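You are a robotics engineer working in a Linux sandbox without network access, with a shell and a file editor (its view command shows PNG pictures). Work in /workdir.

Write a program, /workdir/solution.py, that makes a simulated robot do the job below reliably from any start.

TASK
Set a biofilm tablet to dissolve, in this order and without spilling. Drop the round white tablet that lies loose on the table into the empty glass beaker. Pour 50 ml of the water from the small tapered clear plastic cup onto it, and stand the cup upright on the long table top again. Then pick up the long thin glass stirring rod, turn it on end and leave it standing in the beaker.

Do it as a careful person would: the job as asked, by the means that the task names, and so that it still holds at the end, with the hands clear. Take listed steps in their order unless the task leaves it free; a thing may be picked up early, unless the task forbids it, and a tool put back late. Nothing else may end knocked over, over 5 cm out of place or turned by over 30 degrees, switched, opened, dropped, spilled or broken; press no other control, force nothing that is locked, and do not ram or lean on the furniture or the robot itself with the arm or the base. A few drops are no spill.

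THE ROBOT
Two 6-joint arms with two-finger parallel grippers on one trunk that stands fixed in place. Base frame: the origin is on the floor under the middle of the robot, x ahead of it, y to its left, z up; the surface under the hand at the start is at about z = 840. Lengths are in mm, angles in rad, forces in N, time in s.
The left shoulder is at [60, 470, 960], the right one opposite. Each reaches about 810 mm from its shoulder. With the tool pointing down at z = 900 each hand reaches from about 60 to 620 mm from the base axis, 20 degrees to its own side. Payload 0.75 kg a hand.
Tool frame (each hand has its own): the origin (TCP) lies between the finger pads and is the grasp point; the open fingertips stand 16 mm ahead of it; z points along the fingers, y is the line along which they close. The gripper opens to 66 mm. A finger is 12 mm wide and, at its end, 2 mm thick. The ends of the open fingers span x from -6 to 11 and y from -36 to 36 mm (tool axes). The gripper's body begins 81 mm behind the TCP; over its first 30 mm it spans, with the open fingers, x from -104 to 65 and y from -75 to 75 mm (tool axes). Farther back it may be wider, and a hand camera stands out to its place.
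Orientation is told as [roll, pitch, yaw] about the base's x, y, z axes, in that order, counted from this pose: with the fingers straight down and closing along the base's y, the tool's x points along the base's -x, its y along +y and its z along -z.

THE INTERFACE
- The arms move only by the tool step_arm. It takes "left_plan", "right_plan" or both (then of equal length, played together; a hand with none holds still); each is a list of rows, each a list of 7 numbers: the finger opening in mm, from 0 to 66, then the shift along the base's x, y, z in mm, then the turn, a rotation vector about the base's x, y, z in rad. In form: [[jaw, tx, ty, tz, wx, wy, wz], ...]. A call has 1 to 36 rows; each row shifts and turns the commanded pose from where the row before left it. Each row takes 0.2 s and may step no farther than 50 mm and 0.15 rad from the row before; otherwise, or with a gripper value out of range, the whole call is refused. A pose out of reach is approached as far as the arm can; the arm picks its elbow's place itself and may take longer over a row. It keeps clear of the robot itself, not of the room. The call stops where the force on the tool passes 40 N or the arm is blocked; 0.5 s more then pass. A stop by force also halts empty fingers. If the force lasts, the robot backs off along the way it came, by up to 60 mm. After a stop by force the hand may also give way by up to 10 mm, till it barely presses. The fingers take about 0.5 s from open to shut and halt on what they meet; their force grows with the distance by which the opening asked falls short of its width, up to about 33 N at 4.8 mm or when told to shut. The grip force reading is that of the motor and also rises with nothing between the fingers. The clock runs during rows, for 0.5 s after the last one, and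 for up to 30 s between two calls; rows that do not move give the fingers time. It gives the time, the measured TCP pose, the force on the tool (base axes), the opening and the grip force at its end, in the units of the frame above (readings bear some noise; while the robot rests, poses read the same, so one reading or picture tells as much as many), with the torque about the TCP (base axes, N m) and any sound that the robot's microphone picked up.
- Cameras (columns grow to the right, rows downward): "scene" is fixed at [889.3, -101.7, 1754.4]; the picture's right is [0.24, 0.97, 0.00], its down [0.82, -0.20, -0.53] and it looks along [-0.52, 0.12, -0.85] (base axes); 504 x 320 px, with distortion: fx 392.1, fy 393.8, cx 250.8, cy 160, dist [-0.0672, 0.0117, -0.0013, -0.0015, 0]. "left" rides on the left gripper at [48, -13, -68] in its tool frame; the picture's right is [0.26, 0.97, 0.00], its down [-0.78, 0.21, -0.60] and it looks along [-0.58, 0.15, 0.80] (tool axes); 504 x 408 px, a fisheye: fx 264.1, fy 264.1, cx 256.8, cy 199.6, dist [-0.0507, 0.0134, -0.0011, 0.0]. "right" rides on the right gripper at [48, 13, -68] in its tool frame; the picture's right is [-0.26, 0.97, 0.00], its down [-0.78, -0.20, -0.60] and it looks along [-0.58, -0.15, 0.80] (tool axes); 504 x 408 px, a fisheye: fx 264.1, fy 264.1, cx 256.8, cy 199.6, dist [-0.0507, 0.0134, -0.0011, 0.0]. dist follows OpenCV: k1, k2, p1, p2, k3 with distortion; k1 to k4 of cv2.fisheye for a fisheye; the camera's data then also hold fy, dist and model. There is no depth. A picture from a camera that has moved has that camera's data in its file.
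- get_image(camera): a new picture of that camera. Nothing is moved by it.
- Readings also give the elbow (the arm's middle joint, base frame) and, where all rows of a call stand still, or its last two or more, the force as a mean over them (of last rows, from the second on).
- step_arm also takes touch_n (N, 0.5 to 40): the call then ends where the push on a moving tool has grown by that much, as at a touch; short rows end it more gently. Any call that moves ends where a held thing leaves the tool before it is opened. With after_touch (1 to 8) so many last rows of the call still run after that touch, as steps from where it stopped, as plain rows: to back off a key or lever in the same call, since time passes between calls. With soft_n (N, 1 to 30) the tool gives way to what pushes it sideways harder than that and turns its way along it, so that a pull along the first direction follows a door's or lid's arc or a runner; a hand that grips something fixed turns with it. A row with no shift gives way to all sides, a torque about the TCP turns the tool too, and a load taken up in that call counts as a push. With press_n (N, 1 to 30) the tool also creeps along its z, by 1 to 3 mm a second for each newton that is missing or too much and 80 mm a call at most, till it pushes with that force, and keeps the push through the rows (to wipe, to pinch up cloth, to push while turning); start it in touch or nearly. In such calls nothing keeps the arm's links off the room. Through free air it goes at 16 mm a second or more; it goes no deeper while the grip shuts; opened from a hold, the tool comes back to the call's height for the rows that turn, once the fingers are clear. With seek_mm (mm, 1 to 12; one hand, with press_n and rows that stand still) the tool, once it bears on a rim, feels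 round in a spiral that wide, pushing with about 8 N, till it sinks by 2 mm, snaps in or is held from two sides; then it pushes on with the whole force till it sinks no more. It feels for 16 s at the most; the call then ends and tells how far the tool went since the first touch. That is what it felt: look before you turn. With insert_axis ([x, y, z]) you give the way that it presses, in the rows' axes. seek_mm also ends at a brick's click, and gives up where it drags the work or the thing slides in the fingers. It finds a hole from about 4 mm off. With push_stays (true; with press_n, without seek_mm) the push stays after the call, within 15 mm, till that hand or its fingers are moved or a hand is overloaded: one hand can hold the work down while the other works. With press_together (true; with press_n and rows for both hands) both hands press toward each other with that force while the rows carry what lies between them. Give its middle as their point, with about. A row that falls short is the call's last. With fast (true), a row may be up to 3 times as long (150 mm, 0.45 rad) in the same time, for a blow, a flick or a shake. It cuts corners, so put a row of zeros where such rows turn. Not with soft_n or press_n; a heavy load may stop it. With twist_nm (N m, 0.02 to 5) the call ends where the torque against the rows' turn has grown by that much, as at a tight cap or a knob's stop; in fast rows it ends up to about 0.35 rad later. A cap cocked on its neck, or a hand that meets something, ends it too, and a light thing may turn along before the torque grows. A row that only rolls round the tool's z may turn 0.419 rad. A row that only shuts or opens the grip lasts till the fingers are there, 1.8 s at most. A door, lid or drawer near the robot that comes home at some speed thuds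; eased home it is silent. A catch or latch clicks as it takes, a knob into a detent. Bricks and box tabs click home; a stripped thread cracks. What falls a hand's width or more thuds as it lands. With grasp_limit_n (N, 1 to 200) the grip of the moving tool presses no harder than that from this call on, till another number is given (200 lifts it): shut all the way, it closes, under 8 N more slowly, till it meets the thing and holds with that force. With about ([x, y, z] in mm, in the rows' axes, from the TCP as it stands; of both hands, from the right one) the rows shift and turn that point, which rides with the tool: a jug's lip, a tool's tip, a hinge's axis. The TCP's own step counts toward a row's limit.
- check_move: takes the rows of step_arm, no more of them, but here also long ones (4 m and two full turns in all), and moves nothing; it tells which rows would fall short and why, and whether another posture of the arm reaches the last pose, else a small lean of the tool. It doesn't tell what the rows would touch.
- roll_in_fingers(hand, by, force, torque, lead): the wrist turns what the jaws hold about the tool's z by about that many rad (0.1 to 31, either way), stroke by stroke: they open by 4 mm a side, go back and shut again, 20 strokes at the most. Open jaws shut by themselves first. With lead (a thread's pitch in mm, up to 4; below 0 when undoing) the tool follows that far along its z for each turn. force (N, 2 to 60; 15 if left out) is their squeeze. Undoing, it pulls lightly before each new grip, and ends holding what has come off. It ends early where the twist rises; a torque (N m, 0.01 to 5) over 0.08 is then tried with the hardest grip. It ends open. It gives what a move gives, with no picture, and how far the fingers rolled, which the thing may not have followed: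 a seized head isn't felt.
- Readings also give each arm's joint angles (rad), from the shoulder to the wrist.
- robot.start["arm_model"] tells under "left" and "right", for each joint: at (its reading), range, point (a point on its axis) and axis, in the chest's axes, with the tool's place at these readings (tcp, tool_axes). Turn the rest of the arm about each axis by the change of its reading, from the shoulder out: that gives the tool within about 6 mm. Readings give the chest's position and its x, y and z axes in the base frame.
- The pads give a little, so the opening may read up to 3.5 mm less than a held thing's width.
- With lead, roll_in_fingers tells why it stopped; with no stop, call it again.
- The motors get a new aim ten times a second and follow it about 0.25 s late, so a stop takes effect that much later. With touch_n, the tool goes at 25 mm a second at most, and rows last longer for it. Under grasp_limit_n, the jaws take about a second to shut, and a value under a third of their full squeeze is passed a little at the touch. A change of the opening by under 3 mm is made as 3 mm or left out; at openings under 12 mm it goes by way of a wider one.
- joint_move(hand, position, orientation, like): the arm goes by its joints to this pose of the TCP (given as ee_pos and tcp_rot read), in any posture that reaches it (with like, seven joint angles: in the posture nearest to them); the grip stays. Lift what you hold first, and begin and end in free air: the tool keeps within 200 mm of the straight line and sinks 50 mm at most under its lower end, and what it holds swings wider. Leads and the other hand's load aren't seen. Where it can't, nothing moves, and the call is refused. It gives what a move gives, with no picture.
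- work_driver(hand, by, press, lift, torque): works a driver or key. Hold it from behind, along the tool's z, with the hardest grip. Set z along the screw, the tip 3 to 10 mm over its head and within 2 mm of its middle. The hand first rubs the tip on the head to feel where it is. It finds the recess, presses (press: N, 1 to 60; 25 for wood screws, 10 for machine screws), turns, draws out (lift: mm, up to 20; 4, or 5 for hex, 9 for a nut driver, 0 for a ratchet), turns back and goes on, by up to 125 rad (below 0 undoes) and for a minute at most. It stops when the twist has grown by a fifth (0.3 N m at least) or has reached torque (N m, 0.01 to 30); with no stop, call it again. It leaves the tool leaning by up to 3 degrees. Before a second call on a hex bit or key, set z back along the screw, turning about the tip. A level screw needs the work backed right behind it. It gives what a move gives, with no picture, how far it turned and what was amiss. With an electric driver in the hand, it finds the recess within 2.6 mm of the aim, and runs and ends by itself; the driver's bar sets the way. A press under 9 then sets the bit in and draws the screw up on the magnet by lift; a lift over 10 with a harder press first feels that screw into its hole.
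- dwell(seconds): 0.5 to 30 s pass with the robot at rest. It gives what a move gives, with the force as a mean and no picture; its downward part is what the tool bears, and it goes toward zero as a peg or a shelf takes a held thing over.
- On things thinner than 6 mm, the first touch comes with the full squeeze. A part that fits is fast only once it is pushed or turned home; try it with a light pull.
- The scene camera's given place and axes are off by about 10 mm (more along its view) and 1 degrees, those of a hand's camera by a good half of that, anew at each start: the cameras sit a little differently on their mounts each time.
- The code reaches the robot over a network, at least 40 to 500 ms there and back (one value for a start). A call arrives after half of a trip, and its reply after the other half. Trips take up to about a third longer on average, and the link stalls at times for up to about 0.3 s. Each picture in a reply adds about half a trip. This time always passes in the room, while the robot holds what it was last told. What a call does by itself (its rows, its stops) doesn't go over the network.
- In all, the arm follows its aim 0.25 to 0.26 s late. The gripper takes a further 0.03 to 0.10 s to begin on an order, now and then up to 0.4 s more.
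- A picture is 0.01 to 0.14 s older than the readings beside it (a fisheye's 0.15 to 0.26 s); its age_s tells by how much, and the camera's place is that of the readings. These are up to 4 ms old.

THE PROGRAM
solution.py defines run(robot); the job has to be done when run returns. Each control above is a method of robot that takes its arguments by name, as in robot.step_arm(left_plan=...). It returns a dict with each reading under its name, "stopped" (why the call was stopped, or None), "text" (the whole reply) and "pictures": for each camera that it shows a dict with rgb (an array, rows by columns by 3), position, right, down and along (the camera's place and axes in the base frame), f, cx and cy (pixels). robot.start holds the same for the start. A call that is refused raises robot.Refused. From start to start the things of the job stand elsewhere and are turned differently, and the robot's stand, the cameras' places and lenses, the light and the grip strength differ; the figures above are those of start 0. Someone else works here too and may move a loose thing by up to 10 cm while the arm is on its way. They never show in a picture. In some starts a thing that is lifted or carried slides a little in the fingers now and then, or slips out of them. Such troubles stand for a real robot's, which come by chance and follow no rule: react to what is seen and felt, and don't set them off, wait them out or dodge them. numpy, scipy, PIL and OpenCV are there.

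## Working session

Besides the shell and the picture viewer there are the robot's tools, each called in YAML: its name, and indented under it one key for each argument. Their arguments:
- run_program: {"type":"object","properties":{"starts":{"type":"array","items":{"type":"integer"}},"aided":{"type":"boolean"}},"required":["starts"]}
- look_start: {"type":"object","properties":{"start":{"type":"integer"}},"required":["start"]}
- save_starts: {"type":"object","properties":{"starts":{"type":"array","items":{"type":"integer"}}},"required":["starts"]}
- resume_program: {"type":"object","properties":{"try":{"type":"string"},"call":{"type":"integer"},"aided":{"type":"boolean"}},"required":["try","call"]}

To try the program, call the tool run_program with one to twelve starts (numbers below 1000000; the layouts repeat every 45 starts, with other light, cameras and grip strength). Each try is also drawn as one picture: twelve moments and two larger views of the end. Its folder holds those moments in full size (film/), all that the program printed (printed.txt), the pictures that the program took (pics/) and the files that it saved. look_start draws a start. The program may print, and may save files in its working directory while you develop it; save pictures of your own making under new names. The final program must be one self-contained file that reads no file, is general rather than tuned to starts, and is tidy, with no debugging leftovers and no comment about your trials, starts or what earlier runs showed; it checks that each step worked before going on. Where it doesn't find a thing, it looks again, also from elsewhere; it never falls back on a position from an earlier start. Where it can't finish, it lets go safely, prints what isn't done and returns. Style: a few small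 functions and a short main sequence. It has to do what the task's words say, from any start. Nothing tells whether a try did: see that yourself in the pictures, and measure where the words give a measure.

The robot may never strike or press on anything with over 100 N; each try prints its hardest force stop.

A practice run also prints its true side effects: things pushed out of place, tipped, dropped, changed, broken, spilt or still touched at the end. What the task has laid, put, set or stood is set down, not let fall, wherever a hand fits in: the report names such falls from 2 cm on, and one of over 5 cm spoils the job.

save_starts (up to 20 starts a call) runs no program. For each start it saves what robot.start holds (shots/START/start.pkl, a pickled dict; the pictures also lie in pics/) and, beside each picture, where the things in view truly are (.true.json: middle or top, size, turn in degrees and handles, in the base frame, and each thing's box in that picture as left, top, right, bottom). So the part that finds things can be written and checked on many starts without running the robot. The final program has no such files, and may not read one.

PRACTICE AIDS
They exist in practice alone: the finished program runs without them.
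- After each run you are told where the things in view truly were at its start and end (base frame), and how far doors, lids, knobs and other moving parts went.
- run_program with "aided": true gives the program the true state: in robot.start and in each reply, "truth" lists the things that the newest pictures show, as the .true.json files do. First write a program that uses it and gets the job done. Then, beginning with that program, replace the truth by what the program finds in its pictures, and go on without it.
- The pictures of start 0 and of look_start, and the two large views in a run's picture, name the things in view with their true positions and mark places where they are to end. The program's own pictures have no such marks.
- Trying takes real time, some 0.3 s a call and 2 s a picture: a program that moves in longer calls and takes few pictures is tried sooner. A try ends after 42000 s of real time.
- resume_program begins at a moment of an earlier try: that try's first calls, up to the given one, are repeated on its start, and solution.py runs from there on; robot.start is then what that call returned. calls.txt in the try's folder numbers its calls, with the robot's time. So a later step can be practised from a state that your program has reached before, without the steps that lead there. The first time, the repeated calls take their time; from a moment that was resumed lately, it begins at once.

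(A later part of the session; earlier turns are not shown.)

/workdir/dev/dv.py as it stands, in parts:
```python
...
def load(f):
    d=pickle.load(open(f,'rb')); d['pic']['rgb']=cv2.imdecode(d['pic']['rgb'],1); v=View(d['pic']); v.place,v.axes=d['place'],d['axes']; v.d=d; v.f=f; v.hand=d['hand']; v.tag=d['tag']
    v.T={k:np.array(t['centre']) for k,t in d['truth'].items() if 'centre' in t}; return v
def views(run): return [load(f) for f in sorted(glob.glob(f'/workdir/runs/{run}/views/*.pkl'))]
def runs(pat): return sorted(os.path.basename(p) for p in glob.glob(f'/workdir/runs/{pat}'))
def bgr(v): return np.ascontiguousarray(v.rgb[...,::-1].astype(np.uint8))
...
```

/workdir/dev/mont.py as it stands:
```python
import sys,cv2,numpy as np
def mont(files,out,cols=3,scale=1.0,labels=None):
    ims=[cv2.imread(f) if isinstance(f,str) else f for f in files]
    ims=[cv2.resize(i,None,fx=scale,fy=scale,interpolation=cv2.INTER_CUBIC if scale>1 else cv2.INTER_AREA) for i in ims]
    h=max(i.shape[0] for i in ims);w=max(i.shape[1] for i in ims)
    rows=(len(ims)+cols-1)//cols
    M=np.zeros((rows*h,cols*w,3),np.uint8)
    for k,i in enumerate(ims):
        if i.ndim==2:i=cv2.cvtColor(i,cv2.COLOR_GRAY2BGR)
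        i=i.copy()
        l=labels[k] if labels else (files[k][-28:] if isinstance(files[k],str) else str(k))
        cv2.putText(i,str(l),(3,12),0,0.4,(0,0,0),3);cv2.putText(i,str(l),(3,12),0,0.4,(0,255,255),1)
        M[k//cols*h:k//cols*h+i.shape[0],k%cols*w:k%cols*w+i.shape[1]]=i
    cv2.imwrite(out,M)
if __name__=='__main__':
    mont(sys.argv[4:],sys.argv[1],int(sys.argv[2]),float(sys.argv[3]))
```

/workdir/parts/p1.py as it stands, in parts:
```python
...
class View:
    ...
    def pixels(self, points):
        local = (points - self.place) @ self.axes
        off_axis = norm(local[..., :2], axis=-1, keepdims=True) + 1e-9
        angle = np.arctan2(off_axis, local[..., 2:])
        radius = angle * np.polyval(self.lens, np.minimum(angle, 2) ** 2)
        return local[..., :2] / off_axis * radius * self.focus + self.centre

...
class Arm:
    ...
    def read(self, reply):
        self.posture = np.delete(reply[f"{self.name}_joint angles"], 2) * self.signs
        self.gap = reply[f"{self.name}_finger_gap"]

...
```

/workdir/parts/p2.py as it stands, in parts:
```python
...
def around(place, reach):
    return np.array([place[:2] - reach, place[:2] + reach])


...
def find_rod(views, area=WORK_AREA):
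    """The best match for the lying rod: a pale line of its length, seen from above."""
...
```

```bash
cd /workdir; cat parts/p3.py; echo ------; cat dev/hook.py; echo -----; cat dev/dv.py; cat dev/build.sh
```

```text
# ---------------------------------------------------------------- looking about

# Waist (inward), radius, height, dip and roll: at rest, and for the looks over half the table.
HOME = (5, 270, 1120, 90, 0)
SURVEY = [(10, 270, 1110, 90, 10), (55, 440, 1090, 90, 55), (45, 560, 1060, 70, 20),
          (20, 450, 1100, 85, -40), (38, 420, 1030, 55, -55), (30, 380, 1020, 50, 60)]
# Distance short of a thing, height and dip from which the hand looks at it.
LOOKOUTS = [(20, 170, 75), (40, 170, 62), (60, 165, 52), (100, 165, 45), (150, 165, 40), (220, 165, 40)]
MATCH = 0.48


def stance(arm, waist, radius, height, dip, roll):
    return from_polar([arm.side * waist * DEG, radius, height - arm.shoulder[2], 0, dip * DEG,
                       arm.side * roll * DEG])


def raised(posture, height):
    """The posture with the TCP at least that high over the table."""
    polar = to_polar(posture)
    polar[2] = max(polar[2], height + TABLE_Z - SHOULDER_Z)
    return from_polar(polar)


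def go_home(arm):
    arm.go(raised(arm.posture, 170), stance(arm, *HOME))
    arm.jump(stance(arm, *HOME))


def note(arm, thing, place):
    """Remember a place; the other arm keeps its own reckoning of it while that agrees."""
    arm.places[thing] = place
    if norm(arm.other.places.get(thing, np.zeros(3)) - place) > 30:
        arm.other.places[thing] = place


def survey(arm):
    """Look over the arm's half of the table and note what is there."""
    views = []
    for look in SURVEY:
        arm.go(stance(arm, *look))
        views.append(arm.look())
    go_home(arm)
    return [view for view in views if view]


def note_round(arm, views, shape):
    place, score = max((find_round(view, shape) for view in views), key=lambda match: match[1])
    print(arm.name, shape.name, place, round(score, 2))
    if score > MATCH:
        note(arm, shape, place)


def spot(arm, shape, reach=125):
    """Look for a thing near its last place, from where the hand is; tell how far it is off."""
    view, last = arm.look(), arm.places[shape]
    place, score = find_round(view, shape, around(last, reach))
    print('  spot', view.n, arm.name, shape.name, place, round(score, 2), place - last)
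    if score < MATCH:
        return np.inf
    note(arm, shape, place)
    return norm(place - last)


def lookout(arm, place, aside=0.0):
    out = arm.outward(place)
    postures = (arm.solve(place - back * out + aside * np.cross(Z, out) + height * Z, dip * DEG)
                for back, height, dip in LOOKOUTS)
    return next((posture for posture in postures if posture is not None), None)


def locate(arm, shape):
    """Go and see exactly where a thing is."""
    for aside in (0, 0, 90, -90):
        arm.go(lookout(arm, arm.places[shape], aside))
        if spot(arm, shape) < 30:
            return arm.places[shape]
    raise Trouble(f"the {shape.name} was not found")


# ---------------------------------------------------------------- keeping clear

def gripper_balls(arm, gap):
    """Balls that cover the gripper: x, y, z in the tool frame, and radius."""
    finger = np.array([[2, 2, 8, 6], [3, 5, -8, 9], [5, 8, -26, 14], [8, 9, -50, 20]]) + [0, gap / 2, 0, 0]
    rail = [[0, y, -97, 24] for y in (-55, -28, 0, 28, 55)]
    body = [[*arm.mount[0] - 5 * Z, 20], [42, 0, -98, 26], [-75, 0, -135, 38], [-30, 0, -140, 42], [0, 0, -200, 42]]
    return np.r_[finger, finger * [1, -1, 1, 1], rail, body]


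def clearance(arm, posture, balls, things):
    """The least room that the balls leave to the table and to the standing things."""
    if posture is None:
        return -np.inf
    centres = arm.to_room(balls[:, :3], posture)
    room = [np.where(balls[:, 2] < -40, centres[:, 2] - TABLE_Z, np.inf)]
    for shape in things:
        if shape in arm.places:
            way = centres - arm.places[shape]
            beyond = np.c_[norm(way[:, :2], axis=1) - shape.top - 2, way[:, 2] - shape.height - 2]
            room.append(norm(np.maximum(beyond, 0), axis=1))
    return (np.array(room) - balls[:, 3]).min()


# ---------------------------------------------------------------- the tablet

TIPS = np.array([1.5, 0, 8.0])
TABLET_GRIP = 14.0


def tips_over(arm, place, height, dip, roll=0.0):
    return arm.solve(place + height * Z, dip, roll, TIPS)


def plan_tablet(arms):
    """The arm, dip and roll that take the tablet and reach the beaker with most room."""
    options = []
    leans = [(90, roll) for roll in range(-90, 91, 30)] + [(dip, 0) for dip in range(80, 35, -5)]
    for arm, (dip, roll) in product(arms, np.array(leans) * DEG):
        postures = [tips_over(arm, arm.places[TABLET], height, dip, roll) for height in (TABLET_GRIP, 150)]
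        postures.append(tips_over(arm, arm.places[BEAKER], 150, dip))
        room = min(clearance(arm, posture, gripper_balls(arm, OPEN), (BEAKER, CUP)) for posture in postures)
        options.append((min(room, 20) + 3 * dip - abs(roll) / 2, arm, dip, roll))
    worth, *plan = max(options, key=lambda option: option[0])
    print('tablet plan', worth, plan[0].name, plan[1] / DEG, plan[2] / DEG)
    if worth < 5:
        raise Trouble("no arm can bring the tablet to the beaker")
    return plan


def close_in(arm, shape, stations, aim):
    """Approach a thing by stations, aiming anew from a picture at each."""
    for station in stations:
        arm.go(aim(arm.places[shape], station), speed=80)
        off = spot(arm, shape)
        if 12 < off < np.inf:
            raise Trouble(f"the {shape.name} is no longer in its place")


def drop_tablet(arms):
    arm, dip, roll = plan_tablet(arms)
    locate(arm, BEAKER)
    locate(arm, TABLET)
    arm.go(tips_over(arm, arm.places[TABLET], 150, dip, roll))

    def over(place, height, roll=0.0):
        return tips_over(arm, place, height, dip, roll)

    close_in(arm, TABLET, (90, 45), lambda place, height: over(place, height, roll))
    arm.go(over(arm.places[TABLET], TABLET_GRIP, roll), speed=50)
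    arm.settle(over(arm.places[TABLET], TABLET_GRIP, roll))
    arm.grip(0, 20)
    print('gap', arm.gap, arm.to_tool(arm.places[TABLET]))
    arm.look()
    arm.go(raised(arm.posture, 170), speed=80)
    arm.go(lookout(arm, arm.places[BEAKER], -arm.side * 70))
    spot(arm, BEAKER)
    close_in(arm, BEAKER, (150, 125), lambda place, height: arm.solve(place + height * Z, dip, 0, TIPS))
    down = arm.solve(arm.places[BEAKER] + 103 * Z, dip, 0, TIPS)
    arm.go(down, speed=40)
    arm.settle(down)
    arm.look()
    arm.grip(58)
    arm.look()
    arm.go(raised(arm.posture, 170), speed=80)
    arm.grip(OPEN)
    locate(arm, BEAKER)
    go_home(arm)


# ---------------------------------------------------------------- the water

CUP_GRIP = 44.0
PADS = np.array([1.5, 0, 3.0])


def tilt_keeping(ml):
    return brentq(lambda tilt: ml_below(CUP_LIP, tilt) - ml, 0, 90 * DEG)


def up_in_tool(dip, roll=0.0):
    return np.array([-np.cos(dip) * np.cos(roll), np.cos(dip) * np.sin(roll), -np.sin(dip)])


def pour_posture(arm, foot, grip_dip, end_dip, side, tilt):
    """The lowest posture that tips the held cup so far, its lip just short of the beaker's middle."""
    dip = grip_dip + (end_dip - grip_dip) * min(1, tilt / (40 * DEG))
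    roll = side * np.arccos((np.cos(tilt) - np.sin(dip) * np.sin(grip_dip)) / (np.cos(dip) * np.cos(grip_dip)))
    axis, up = up_in_tool(grip_dip), up_in_tool(dip, roll)
    downhill = unit(axis * (up @ axis) - up)
    lip = foot + CUP_LIP * axis + cup_bore(CUP_LIP) * downhill
    wall = [[*foot + height * axis + cup_bore(height) * downhill, 2] for height in np.linspace(0, CUP_LIP, 12)]
    balls = np.r_[gripper_balls(arm, 2 * cup_bore(CUP_GRIP)), wall]
    place, posture = arm.places[BEAKER], None
    for height in range(110, 190, 3):
        flow = Z * 0 if posture is None else unit(arm.tool_pose(posture)[1] @ axis * [1, 1, 0])
        last, posture = posture, arm.solve(place - np.interp(tilt / DEG, (45, 65), (3, 14)) * flow + height * Z, dip, roll, lip)
        if last is not None and clearance(arm, posture, balls, [BEAKER]) > 8:
            return posture
    return None


def beside_cup(arm, place, dip, back=0.0, lift=0.0):
    return arm.solve(place - back * arm.outward(place) + (CUP_GRIP + lift) * Z, dip, 0, PADS)


def plan_pour(arms):
    options = []
    for arm, grip_dip, ease in product(arms, np.array([50, 45, 40, 35]) * DEG, np.array([0, 10, 20, 30]) * DEG):
        balls, foot = gripper_balls(arm, OPEN), PADS - CUP_GRIP * up_in_tool(grip_dip)
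        room = min(clearance(arm, beside_cup(arm, arm.places[CUP], grip_dip, back, back / 2), balls, [BEAKER]) for back in (0, 50))
        side = -arm.side
        if room > 5 and all(pour_posture(arm, foot, grip_dip, grip_dip - ease, side, tilt * DEG) is not None for tilt in (10, 40, 75)):
            options.append((min(room, 20) - abs(grip_dip / DEG - 40) / 5 - ease / DEG / 3, arm, grip_dip, grip_dip - ease, side))
    if not options:
        raise Trouble("no arm can bring the cup to the beaker")
    worth, *plan = max(options, key=lambda option: option[0])
    print('pour plan', worth, plan[0].name, plan[1] / DEG, plan[2] / DEG)
    return plan


def watch(arm, place):
    posture = arm.solve(place - 190 * arm.outward(place) + 150 * Z, 50 * DEG)
    if posture is not None:
        arm.go(posture)
        arm.look()


def pour_water(arms, tilts):
    arm, dip, end_dip, side = plan_pour(arms)
    locate(arm, CUP)
    close_in(arm, CUP, [(70, 70), (50, 30)], lambda place, station: beside_cup(arm, place, dip, *station))
    arm.go(beside_cup(arm, arm.places[CUP], dip), speed=50)
    arm.settle(beside_cup(arm, arm.places[CUP], dip))
    spot(arm, CUP)
    arm.grip(0, 10)
    foot, down = arm.to_tool(arm.places[CUP]), arm.posture
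    print('gap', arm.gap, foot, PADS - CUP_GRIP * up_in_tool(dip), arm.tool_pose()[1][2] * 100, up_in_tool(dip) * 100)
    foot[1] = 0
    arm.look()
    watch(arm.other, arm.other.places[BEAKER])
    for tilt in tilts:
        arm.go(raised(arm.posture, 170), speed=60)
        arm.look()
        arm.go(lookout(arm, arm.places[BEAKER], -arm.side * 70) if 0 else arm.solve(arm.places[BEAKER] - 100 * arm.outward(arm.places[BEAKER]) - arm.side * 70 * np.cross(Z, arm.outward(arm.places[BEAKER])) + 170 * Z, dip), speed=80)
        spot(arm, BEAKER)
        path = [pour_posture(arm, foot, dip, end_dip, side, angle) for angle in np.linspace(10 * DEG, tilt * DEG, 12)]
        arm.go(path[0], speed=60)
        spot(arm, BEAKER)
        arm.go(*path[:4], speed=50)
        spot(arm, BEAKER)
        arm.other.look()
        arm.go(*path[4:9], speed=35)
        arm.other.look()
        arm.go(*path[9:], speed=35)
        arm.other.look()
        arm.robot.dwell(seconds=2)
        arm.other.look()
        arm.look()
        print('tilt', tilt, np.degrees(np.arccos(arm.tool_pose()[1][2] @ up_in_tool(dip))), 'keeps', ml_below(CUP_LIP, tilt * DEG))
        arm.go(*path[::-1], speed=80)
        arm.go(raised(down, 170), speed=80)
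        arm.look()
        arm.go(raised(down, CUP_GRIP + 8), speed=60)
        arm.look()
    arm.go(down, speed=30)
    arm.settle(down)
    arm.look()
    arm.grip(OPEN)
    arm.look()
    close_in(arm, CUP, [(50, 30), (70, 70)], lambda place, station: beside_cup(arm, place, dip, *station))
    go_home(arm.other)
    go_home(arm)
------


# DEV HOOK
import pickle as _pk, sys as _sys, os as _os
np.set_printoptions(suppress=True,precision=1,linewidth=200)
_look=Arm.look; _read=Arm.read; _n=[0]; _T=[0.0]; TRUTH={}
def _note(reply):
    for t in reply.get('truth',[]) or []:
        TRUTH[t['name'].split()[-1]]=t
def _read2(self,reply):
    _read(self,reply); _T[0]=reply['time_s']; self.force=np.array(reply[self.name+'_wrist_force'])
    odd=[l for l in reply.get('text','').split('\n') if l and not l.startswith(('time_s','left_','right_','chest','left joints allow','right joints allow'))]
    if _T[0] and (reply.get('stopped') or odd): print('   !!',_T[0],self.name,reply.get('stopped'),odd,self.posture/DEG,self.force)
class _Spy:
    def __init__(s,r): s.r=r
    def get_image(s,**k):
        g=s.r.get_image(**k); _note(g); s.pic=g['pictures'][k['camera']]; return g
def _look2(self,*a,**k):
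    r=self.robot; spy=self.robot=_Spy(r); nf=len(self.fixes)
    try: v=_look(self,*a,**k)
    finally: self.robot=r
    if v is None: return v
    f=_sys._getframe(1); tag=[]
    while f and len(tag)<3: tag.append(f.f_code.co_name); f=f.f_back
    pic=dict(spy.pic); pic['rgb']=cv2.imencode('.png',np.asarray(pic['rgb']))[1]
    _os.makedirs('views',exist_ok=True); v.n=_n[0]
    _pk.dump(dict(pic=pic,place=v.place,axes=v.axes,tool=self.tool_pose(),hand=self.name,gap=self.gap,posture=self.posture,aim=self.aim,tag=tag,t=_T[0],truth=dict(TRUTH),fixed=len(self.fixes)>nf,drift=self.drift,errors=self.errors,mount=self.mount,seam_x=self.seam_x),open('views/%03d.pkl'%_n[0],'wb')); _n[0]+=1
    return v
Arm.look=_look2; Arm.read=_read2
def _save(name,arms,**extra):
    st=[{k:v for k,v in a.__dict__.items() if k not in('robot','other','places')} for a in arms]
    pl=[{getattr(k,'name',k):(tuple(v) if isinstance(v,tuple) else v) for k,v in a.places.items()} for a in arms]
    _pk.dump((st,pl,extra),open(name+'.pkl','wb')); print('saved',name,_T[0])
def _load(path,robot):
    st,pl,extra=_pk.load(open(path,'rb')); arms=[]
    for s,p in zip(st,pl):
        a=Arm.__new__(Arm); a.__dict__.update(s); a.robot=robot
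        a.places={{'cup':CUP,'beaker':BEAKER,'tablet':TABLET}.get(k,k):(Rod(*v) if isinstance(v,tuple) else v) for k,v in p.items()}; arms.append(a)
    arms[0].other,arms[1].other=arms[1],arms[0]
    return arms,extra
-----
import sys,os,glob,pickle,time
sys.path[:0]=['/workdir/dev']
from mont import mont
for _f in ('p1','p2','p3'):
    if os.path.exists(f'/workdir/parts/{_f}.py'): exec(compile(open(f'/workdir/parts/{_f}.py').read(),f'/workdir/parts/{_f}.py','exec'))
np.set_printoptions(suppress=True,precision=1,linewidth=200)
def load(f):
    d=pickle.load(open(f,'rb')); d['pic']['rgb']=cv2.imdecode(d['pic']['rgb'],1); v=View(d['pic']); v.place,v.axes=d['place'],d['axes']; v.d=d; v.f=f; v.hand=d['hand']; v.tag=d['tag']
    v.T={k:np.array(t['centre']) for k,t in d['truth'].items() if 'centre' in t}; return v
def views(run): return [load(f) for f in sorted(glob.glob(f'/workdir/runs/{run}/views/*.pkl'))]
def runs(pat): return sorted(os.path.basename(p) for p in glob.glob(f'/workdir/runs/{pat}'))
def bgr(v): return np.ascontiguousarray(v.rgb[...,::-1].astype(np.uint8))
def crop(v,P,half,zoom=2,curves=(),flip=True):
    c=np.round(v.pixels(np.asarray(P,float))).astype(int); im=cv2.getRectSubPix(bgr(v),(2*half+1,2*half+1),(float(c[0]),float(c[1])))
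    im=cv2.resize(im,None,fx=zoom,fy=zoom,interpolation=cv2.INTER_CUBIC)
    for k,C in enumerate(curves):
        for u in (v.pixels(C)-c+half+.5)*zoom-.5: cv2.circle(im,(int(round(u[0])),int(round(u[1]))),1,[(0,255,0),(255,255,0),(0,255,255),(255,0,255)][k%4],-1)
    return np.ascontiguousarray(im[::-1,::-1]) if flip else im
def plot(x,ys,title='',lo=-.6,hi=1,w=460,h=200):
    im=np.full((h,w,3),255,np.uint8); x=np.asarray(x); px=(x-x[0])/(x[-1]-x[0])*(w-1)
    cv2.line(im,(0,int((hi)/(hi-lo)*h)),(w,int(hi/(hi-lo)*h)),(200,200,200))
    for y,c in zip(ys,[(255,0,0),(0,128,255),(0,0,0),(0,160,0),(200,0,200)]): cv2.polylines(im,[np.c_[px,(hi-np.asarray(y))/(hi-lo)*h].astype(np.int32)],False,c)
    cv2.putText(im,title,(3,h-6),0,.42,(0,0,160)); cv2.rectangle(im,(0,0),(w-1,h-1),(0,0,0)); return im
cd /workdir; cat parts/p1.py parts/p2.py parts/p3.py dev/hook.py $1 > solution.py; python3 -c "import solution"
```

```bash
cd /workdir; cat dev/run1.py; echo ----; cat dev/run2.py; echo ----; cat dev/run3.py; echo ----; cat dev/show3.py; cat dev/mont.py; python3 - <<'E'
import pickle,numpy as np
np.set_printoptions(suppress=True,precision=0,linewidth=200)
L=pickle.load(open('dev/layouts.pkl','rb'))
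print(type(L)); k=list(L)[0] if isinstance(L,dict) else 0
print(L[k])
E
```

```text
def run(robot):
    _note(robot.start)
    arms=[Arm(robot,n) for n in('left','right')]
    arms[0].other,arms[1].other=arms[1],arms[0]
    for a in arms: a.jump(stance(a,*HOME))
    for a in arms:
        V=survey(a)
        for s in (TABLET,BEAKER,CUP): note_round(a,V,s)
    for k in range(2):
        try:
            drop_tablet(arms); break
        except Trouble as t:
            print('TROUBLE',t)
            for a in arms: go_home(a)
    pour_water(arms,[50,65])
    print('time',_T[0])
----

def run(robot):
    _note(robot.start)
    arms=[Arm(robot,n) for n in('left','right')]
    arms[0].other,arms[1].other=arms[1],arms[0]
    for a in arms: a.jump(stance(a,*HOME))
    for a in arms:
        V=survey(a)
        for s in (TABLET,BEAKER,CUP): note_round(a,V,s)
    drop_tablet(arms)
    arm, dip, end_dip, side = plan_pour(arms)
    locate(arm, CUP)
    close_in(arm, CUP, [(70, 70), (50, 30)], lambda place, station: beside_cup(arm, place, dip, *station))
    arm.go(beside_cup(arm, arm.places[CUP], dip), speed=50)
    arm.settle(beside_cup(arm, arm.places[CUP], dip))
    arm.grip(0, 10)
    foot, down = arm.to_tool(arm.places[CUP]), arm.posture
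    foot[1] = 0
    arm.look()
    arm.go(raised(arm.posture, 170), speed=60)
    _save('held',arms,foot=foot,down=down,dip=dip,side=side)
----

def run(robot):
    END,UP,HOLD,DOWN,T=PARAMS
    arms,x=_load('/workdir/runs/015_start20/held.pkl',robot); arm=arms[0]; w=arms[1]
    foot,dip,side=x['foot'],x['dip'],x['side']
    P=w.places[BEAKER]
    top=w.solve(P-45*w.outward(P)+170*Z,70*DEG)
    w.go(top); w.look(); go_home(w)
    pp=lambda t:pour_posture(arm,foot,dip,END*DEG,side,t*DEG)
    arm.go(pp(10),speed=60); arm.go(pp(20),pp(32),speed=50); spot(arm,BEAKER)
    path=[pp(t) for t in np.r_[np.linspace(32,T,UP+1)[1:],[T]*HOLD,np.linspace(T,32,DOWN+1)[1:]]]
    t0=_T[0]; arm.send([q-friction_lag(q).mean(0) for q in path],fast=True); print('took',_T[0]-t0,len(path)); arm.look()
    arm.go(pp(10),speed=100)
    arm.go(raised(x['down'],170),speed=80); arm.go(x['down'],speed=50); arm.grip(OPEN)
    sc=[]
    for st in [(50, 40), (70, 70)]:
        arm.go(beside_cup(arm,arm.places[CUP],dip,*st)); v=arm.look(); c,s=fit_rim(v,arm.places[CUP]); sc.append(level_scores(v,c)); print(c,s,sc[-1].max(),water_in_cup(sc[-1:]))
    print('LEFT',PARAMS,water_in_cup(sc))
    go_home(arm); w.go(top); w.look()
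----
exec(open('/workdir/dev/dv.py').read())
S=[];L=[]
for r in sys.argv[1:]:
    A=views(runs(r+'*')[0]);B=np.array([362,-55,840.])
    ar=around(B,130); T=[top_view(v,[v.rgb],ar,.64,0)[0] for v in (A[0],A[-1])]
    S+=[bgr(A[2])[::-1,::-1][:,98:].copy(),np.clip(128+(T[1]/np.median(T[1],(0,1))-T[0]/np.median(T[0],(0,1)))*250,0,255).astype(np.uint8)[::-1,::-1,1].copy(),crop(A[-1],B+30*Z,100,2)]; L+=[r]*3
mont(S,'v/a.png',6,.8,L)
import sys,cv2,numpy as np
def mont(files,out,cols=3,scale=1.0,labels=None):
    ims=[cv2.imread(f) if isinstance(f,str) else f for f in files]
    ims=[cv2.resize(i,None,fx=scale,fy=scale,interpolation=cv2.INTER_CUBIC if scale>1 else cv2.INTER_AREA) for i in ims]
    h=max(i.shape[0] for i in ims);w=max(i.shape[1] for i in ims)
    rows=(len(ims)+cols-1)//cols
    M=np.zeros((rows*h,cols*w,3),np.uint8)
    for k,i in enumerate(ims):
        if i.ndim==2:i=cv2.cvtColor(i,cv2.COLOR_GRAY2BGR)
        i=i.copy()
        l=labels[k] if labels else (files[k][-28:] if isinstance(files[k],str) else str(k))
        cv2.putText(i,str(l),(3,12),0,0.4,(0,0,0),3);cv2.putText(i,str(l),(3,12),0,0.4,(0,255,255),1)
        M[k//cols*h:k//cols*h+i.shape[0],k%cols*w:k%cols*w+i.shape[1]]=i
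    cv2.imwrite(out,M)
if __name__=='__main__':
    mont(sys.argv[4:],sys.argv[1],int(sys.argv[2]),float(sys.argv[3]))
<class 'dict'>
{'tablet': {'name': 'pool tablet', 'centre': [407.0, 48.0, 850.0], 'size': [50.0, 49.0, 20.0], 'yaw': -115.0, 'tilt': 0, 'foot_top_z': [840.0, 860.0], 'box': [160, 139, 195, 173]}, 'beaker': {'name': 'lab beaker', 'centre': [568.0, 139.0, 887.0], 'size': [75.0, 71.0, 95.0], 'yaw': 52.0, 'tilt': 0, 'foot_top_z': [840.0, 935.0], 'box': [196, 225, 241, 290]}, 'cup': {'name': 'dosing cup', 'centre': [483.0, 304.0, 874.0], 'size': [60.0, 60.0, 68.0], 'yaw': -11.0, 'tilt': 0, 'foot_top_z': [840.0, 908.0], 'box': [305, 206, 341, 255]}, 'table': {'name': 'patio table', 'top': [590.0, -350.0, 840.0], 'size': [1780.0, 700.0], 'yaw': -90.0}, 'rod': {'name': 'stirring rod', 'centre': [374.0, -256.0, 843.0], 'size': [250.0, 7.0, 7.0], 'yaw': 114.0, 'tilt': 0, 'foot_top_z': [840.0, 847.0], 'box': [4, 93, 77, 144]}, 'cell': {'name': 'sample cell', 'centre': [550.0, -324.0, 872.0], 'size': [27.0, 27.0, 64.0], 'yaw': -90.0, 'tilt': 0, 'foot_top_z': [840.0, 904.0]}}
```

View /workdir/start0/pics/000_scene.png

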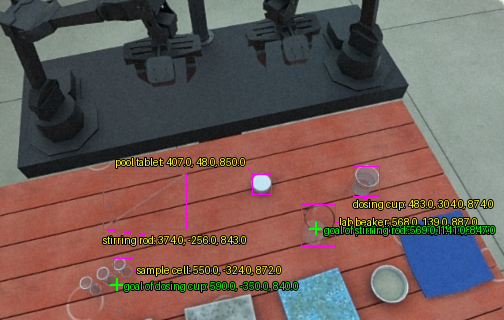

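```bash
cd /workdir; python3 - <<'E'
import pickle,numpy as np
np.set_printoptions(suppress=True,precision=0,linewidth=200)
L=pickle.load(open('dev/layouts.pkl','rb'))
SL=np.array([60,470]);SR=np.array([60,-470])
for k in sorted(L):
    l=L[k]; s=''
    for n in('tablet','beaker','cup','rod'):
        c=np.array(l[n]['centre'][:2]); s+=f" {n[:3]} {c[0]:4.0f},{c[1]:5.0f} ({np.linalg.norm(c-SL):3.0f}/{np.linalg.norm(c-SR):3.0f})"
    print(k,s,l['rod']['yaw'],[ (n,l[n]['centre'][:2]) for n in l if n not in('tablet','beaker','cup','rod','table')])
E
cat runs/012_start30/printed.txt | head -60
```

```text
0  tab  407,   48 (546/623) bea  568,  139 (606/793) cup  483,  304 (454/882) rod  374, -256 (791/380) 114.0 [('cell', [550.0, -324.0])]
1  tab  264,  276 (282/773) bea  508,   11 (641/657) cup  515,  321 (479/913) rod  523, -146 (771/565) 165.0 [('cell', [562.0, -294.0])]
2  tab  287,  109 (426/622) bea  554,  -50 (717/648) cup  442,  266 (433/829) rod  356, -146 (683/439) -66.0 []
3  tab  274,   26 (493/540) bea  514,   68 (606/704) cup  509,  223 (512/826) rod  314, -252 (765/335) -130.0 [('cell', [463.0, -406.0])]
4  tab  346,  182 (406/712) bea  582,   25 (686/719) cup  427,  371 (380/918) rod  370,  -34 (592/535) 53.0 [('trigger', [560.0, -573.0]), ('brush', [314.0, -409.0]), ('spray', [560.0, -610.0]), ('key', [560.0, -432.0]), ('meter', [610.0, -460.0]), ('hood', [657.0, -460.0]), ('cell', [574.0, -263.0])]
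5  tab  342,  122 (448/656) bea  483,  162 (523/760) cup  543,  318 (506/924) rod  380, -113 (665/479) -125.0 [('cell', [550.0, -278.0])]
6  tab  401,   38 (550/612) bea  604,  -68 (765/676) cup  585,  131 (625/798) rod  459, -391 (949/407) -19.0 [('cloth', [703.0, 433.0])]
7  tab  336,   51 (502/590) bea  562,  -23 (704/672) cup  436,  205 (460/773) rod  448, -237 (806/453) 144.0 [('cell', [550.0, -416.0])]
8  tab  481,  -28 (652/610) bea  559, -109 (764/616) cup  461,   64 (571/668) rod  345, -227 (753/375) -47.0 [('cloth', [703.0, 483.0]), ('cell', [550.0, -428.0])]
9  tab  494,  169 (528/772) bea  527,   40 (635/692) cup  471,  299 (445/872) rod  425, -175 (741/469) -148.0 []
10  tab  330, -186 (709/392) bea  619, -251 (912/600) cup  443,   76 (549/667) rod  449, -326 (886/415) -138.0 [('cell', [562.0, -570.0]), ('cloth', [703.0, 483.0])]
11  tab  274,   30 (489/544) bea  587,  -56 (745/670) cup  601,  148 (630/821) rod  350, -232 (760/375) -102.0 []
12  tab  303,  -57 (580/479) bea  542,  -81 (732/619) cup  416,  -10 (598/582) rod  549, -304 (916/516) -112.0 []
13  tab  416,   34 (563/617) bea  606,   14 (711/730) cup  478,  280 (459/859) rod  350, -140 (675/439) -117.0 [('cell', [550.0, -333.0])]
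14  tab  344,  463 (284/975) bea  442,  100 (532/686) cup  397,  282 (386/824) rod  384,  -51 (614/530) -127.0 [('brush', [314.0, -659.0]), ('key', [560.0, -682.0])]
15  tab  275,  104 (424/613) bea  498,  -88 (709/581) cup  500,    7 (639/649) rod  425, -415 (957/369) 122.0 [('cell', [562.0, -483.0])]
16  tab  387,  185 (434/732) bea  488,   62 (591/683) cup  507,  277 (487/871) rod  390,  -23 (593/556) 92.0 [('cell', [550.0, -271.0])]
17  tab  316,   81 (466/608) bea  589,   37 (684/733) cup  529,  201 (541/819) rod  464, -181 (766/497) -73.0 []
18  tab  299,  107 (435/625) bea  455, -112 (703/533) cup  382,   16 (557/583) rod  519, -314 (908/485) -177.0 [('cloth', [703.0, 483.0])]
19  tab  283,  129 (407/639) bea  497, -121 (735/559) cup  570,  271 (547/900) rod  446, -349 (905/405) -105.0 [('cell', [562.0, -416.0])]
20  tab  324,   49 (497/582) bea  367,  -52 (606/519) cup  479,  161 (521/757) rod  371, -305 (835/352) -152.0 [('cell', [527.0, -418.0]), ('cloth', [703.0, 483.0])]
21  tab  331,   66 (486/601) bea  513,    7 (648/658) cup  607,  112 (654/799) rod  374, -153 (698/446) 13.0 [('cell', [574.0, -366.0])]
22  tab  414,  105 (508/675) bea  600,  -56 (754/680) cup  610,  153 (635/831) rod  526, -178 (798/550) -13.0 []
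23  tab  464,  182 (496/767) bea  528,   36 (638/689) cup  568,  235 (560/869) rod  347, -112 (649/459) 51.0 [('cell', [562.0, -303.0])]
24  tab  384,   72 (513/631) bea  506,   79 (593/707) cup  516,  201 (529/811) rod  447, -134 (717/513) -156.0 []
25  tab  414,  193 (449/752) bea  537,  191 (553/815) cup  415,  366 (370/908) rod  536,  -19 (682/656) -40.0 [('brush', [314.0, -709.0]), ('cell', [562.0, -254.0])]
26  tab  342, -135 (667/438) bea  453,  -89 (683/547) cup  581,   67 (659/748) rod  515, -336 (926/474) 37.0 [('cell', [550.0, -517.0])]
27  tab  468,  172 (505/761) bea  540,  -75 (726/622) cup  600,  181 (612/846) rod  418, -283 (834/404) 4.0 [('cell', [600.0, -359.0])]
28  tab  400,  122 (487/683) bea  508,   62 (606/696) cup  461,  246 (459/821) rod  382, -114 (667/480) 154.0 [('cell', [574.0, -393.0])]
29  tab  413, -125 (692/494) bea  492, -231 (823/494) cup  437,   69 (550/658) rod  491, -460 (1025/431) -7.0 [('cloth', [703.0, 483.0])]
30  tab  410,  284 (396/831) bea  615,   10 (721/734) cup  605,  365 (555/997) rod  399,   43 (545/615) 80.0 [('cell', [562.0, -286.0])]
31  tab  294,  177 (375/688) bea  588,  -34 (730/685) cup  523,  224 (524/834) rod  423, -248 (805/426) 65.0 []
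32  tab  343,  431 (286/944) bea  559,  197 (569/833) cup  489,  407 (434/976) rod  456,   77 (558/675) -17.0 [('brush', [314.0, -659.0]), ('key', [560.0, -682.0]), ('trigger', [560.0, -823.0])]
33  tab  435,   44 (568/636) bea  546,   26 (658/694) cup  493,  202 (509/799) rod  410, -258 (808/409) 9.0 []
34  tab  352,  -21 (571/536) bea  562,  -23 (704/672) cup  442,  101 (531/687) rod  379, -373 (901/333) 99.0 [('cell', [490.0, -506.0])]
35  tab  429,   42 (565/631) bea  602,  -39 (744/692) cup  404,  153 (468/712) rod  487, -148 (751/535) 10.0 [('cell', [550.0, -422.0])]
36  tab  375, -162 (706/441) bea  459, -160 (746/505) cup  446,   71 (555/665) rod  461, -339 (903/422) -102.0 [('cell', [574.0, -595.0])]
37  tab  280,  297 (280/798) bea  525,  132 (575/761) cup  471,  256 (463/834) rod  327, -114 (642/445) 36.0 [('brush', [314.0, -659.0]), ('cell', [550.0, -272.0]), ('key', [560.0, -682.0])]
38  tab  289,  -46 (565/482) bea  503, -167 (776/537) cup  547,   62 (635/721) rod  530, -333 (930/490) 145.0 [('cell', [562.0, -491.0])]
39  tab  425,  303 (401/855) bea  417,   15 (578/602) cup  614,  110 (661/802) rod  555, -192 (827/568) -134.0 [('cell', [550.0, -317.0])]
40  tab  320,  103 (450/629) bea  566, -120 (777/615) cup  459,  -26 (637/597) rod  534, -268 (877/515) -150.0 [('cloth', [703.0, 533.0])]
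41  tab  294,  435 (237/935) bea  481,  111 (553/717) cup  549,  440 (490/1033) rod  463,  -40 (650/589) -141.0 [('brush', [314.0, -659.0]), ('key', [560.0, -682.0]), ('trigger', [560.0, -823.0])]
42  tab  362,  313 (340/839) bea  468,  118 (539/716) cup  582,  253 (565/892) rod  497,   51 (605/680) -1.0 [('cell', [574.0, -254.0])]
43  tab  289,   34 (492/554) bea  460,   15 (606/629) cup  551,  124 (601/771) rod  514, -100 (729/586) 157.0 []
44  tab  340,  101 (463/636) bea  593, -138 (809/628) cup  594,  219 (590/872) rod  403, -265 (811/400) 60.0 [('cell', [604.0, -380.0])]
left tablet [405.6 283.1 840. ] 0.79
left beaker [607.2  11.2 840. ] 0.59
left cup [596.  361.4 840. ] 1.0
right tablet [405.6 278.8 840. ] 0.65
right beaker [606.6  11.7 840. ] 0.61
right cup [ 697.7 -298.8  840. ] 0.29
tablet plan 12.342347997792785 left 40.0 0.0
  spot 12 left beaker [607.4   9.4 840. ] 0.61 [ 0.2 -1.8  0. ]
  spot 13 left tablet [405.5 280.7 840. ] 0.79 [-0.1 -2.4  0. ]
  spot 14 left tablet [406.8 282.  840. ] 0.75 [1.3 1.3 0. ]
  spot 15 left tablet [405.8 280.8 840. ] 0.78 [-1.  -1.2  0. ]
  spot 16 left tablet [402.  282.1 840. ] 0.72 [-3.8  1.3  0. ]
  spot 17 left tablet [400.7 275.7 840. ] 0.28 [-1.3 -6.4  0. ]
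TROUBLE the tablet is no longer in its place
tablet plan 12.342526502392957 left 40.0 0.0
  spot 18 left beaker [607.3   6.2 840. ] 0.57 [-0.1 -3.2  0. ]
  spot 19 left tablet [405.8 280.6 840. ] 0.79 [ 3.8 -1.5  0. ]
  spot 20 left tablet [404.9 281.3 840. ] 0.73 [-0.9  0.7  0. ]
  spot 21 left tablet [405.6 280.6 840. ] 0.79 [ 0.7 -0.7  0. ]
  spot 22 left tablet [403.1 281.  840. ] 0.72 [-2.5  0.4  0. ]
  spot 23 left tablet [404.4 274.5 840. ] 0.19 [ 1.3 -6.5  0. ]
TROUBLE the tablet is no longer in its place
time 146.2
```

```bash
cd /workdir; cp parts/p3.py dev/p3_old.py; python3 - <<'E'
exec(open('/workdir/dev/dv.py').read())
s=pickle.load(open('shots/0/start.pkl','rb'))
print(s['arm_model']['right']['range'])
for r in runs('009*'):
    A=views(r); out=[]
    T=[v for v in A if 'rod' in v.T][-1].T['rod']
    for h in ('left','right'):
        V=[v for v in A[:12] if v.hand==h]; t=time.time(); rod=find_rod(V); out.append((h,rod.middle[:2]-T[:2],round(float(rod.score),2),round(time.time()-t,1)))
    v=A[18]; rod=find_rod([v],around(T,230)); out.append((v.hand,v.place,rod.middle[:2]-T[:2],round(float(rod.score),2)))
    print(r,out)
E
```

```text
[[-3.05433, 3.05433], [-1.81514, 1.22173], [0.0, 0.0], [0.03491, 3.10669], [-3.05433, 3.05433], [-1.8326, 2.19911], [-3.05433, 3.05433]]
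009_start14 [('left', array([-4.2, -0.6]), 0.89, 2.7), ('right', array([-3.4,  6.9]), 0.89, 2.7), ('right', array([ 340.3,  -90.7, 1053.1]), array([-7. ,  4.1]), 0.8)]
009_start16 [('left', array([-4.1, -4.1]), 0.97, 2.3), ('right', array([-0.9,  4. ]), 0.96, 2.9), ('right', array([ 351.9,  -54.5, 1050.3]), array([  0.3, -33. ]), 0.85)]
009_start20 [('left', array([-7.3,  4.6]), 0.67, 2.3), ('right', array([-5.6, -0.4]), 0.88, 2.4), ('right', array([ 325. , -316.3, 1052.6]), array([-7.1, -1.4]), 0.71)]
009_start28 [('left', array([-2.6,  6.4]), 0.92, 2.4), ('right', array([-5.5,  5.1]), 0.91, 2.3), ('right', array([ 340.4, -143.1, 1051.8]), array([-6.7,  6.7]), 0.91)]
009_start3 [('left', array([-5.1,  1.5]), 0.59, 2.3), ('right', array([5.8, 8.1]), 0.61, 2.2), ('right', array([ 276. , -275.4, 1050.9]), array([4.7, 7.8]), 0.77)]
009_start35 [('left', array([-1.7,  2.8]), 0.97, 2.3), ('right', array([50.8, 26.7]), 0.61, 2.3), ('right', array([ 439.2, -170.9, 1044.7]), array([-13.5,   1.6]), 0.81)]
009_start5 [('left', array([-6.4,  2.3]), 0.87, 2.3), ('right', array([-2.6, -1.2]), 0.89, 2.3), ('right', array([ 342.7, -140.3, 1044.8]), array([-4.2, -0.8]), 0.75)]
009_start8 [('left', array([-6.3,  9.3]), 0.84, 2.3), ('right', array([-0.4,  1.1]), 0.88, 2.4), ('right', array([ 304. , -243.6, 1050.5]), array([-1.5,  5.3]), 0.9)]
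```

```bash
cd /workdir; rm -f v/*.png; python3 - <<'E'
exec(open('/workdir/dev/dv.py').read())
S=[]
for r in ('009_start16','009_start35','009_start3','009_start20'):
    A=views(r); v=A[18]
    T=[v for v in A if 'rod' in v.T][-1].T['rod']
    rod=find_rod([v],around(T,230)); im=bgr(v)
    for e in (-125,125):
        u=v.pixels(rod.middle+e*rod.along+3.5*Z); cv2.circle(im,tuple(np.round(u).astype(int).tolist()),6,(0,255,0),1)
    S.append(im[::-1,::-1].copy())
mont(S,'v/a.png',2,1.4)
E
```

```text
(no output)
```

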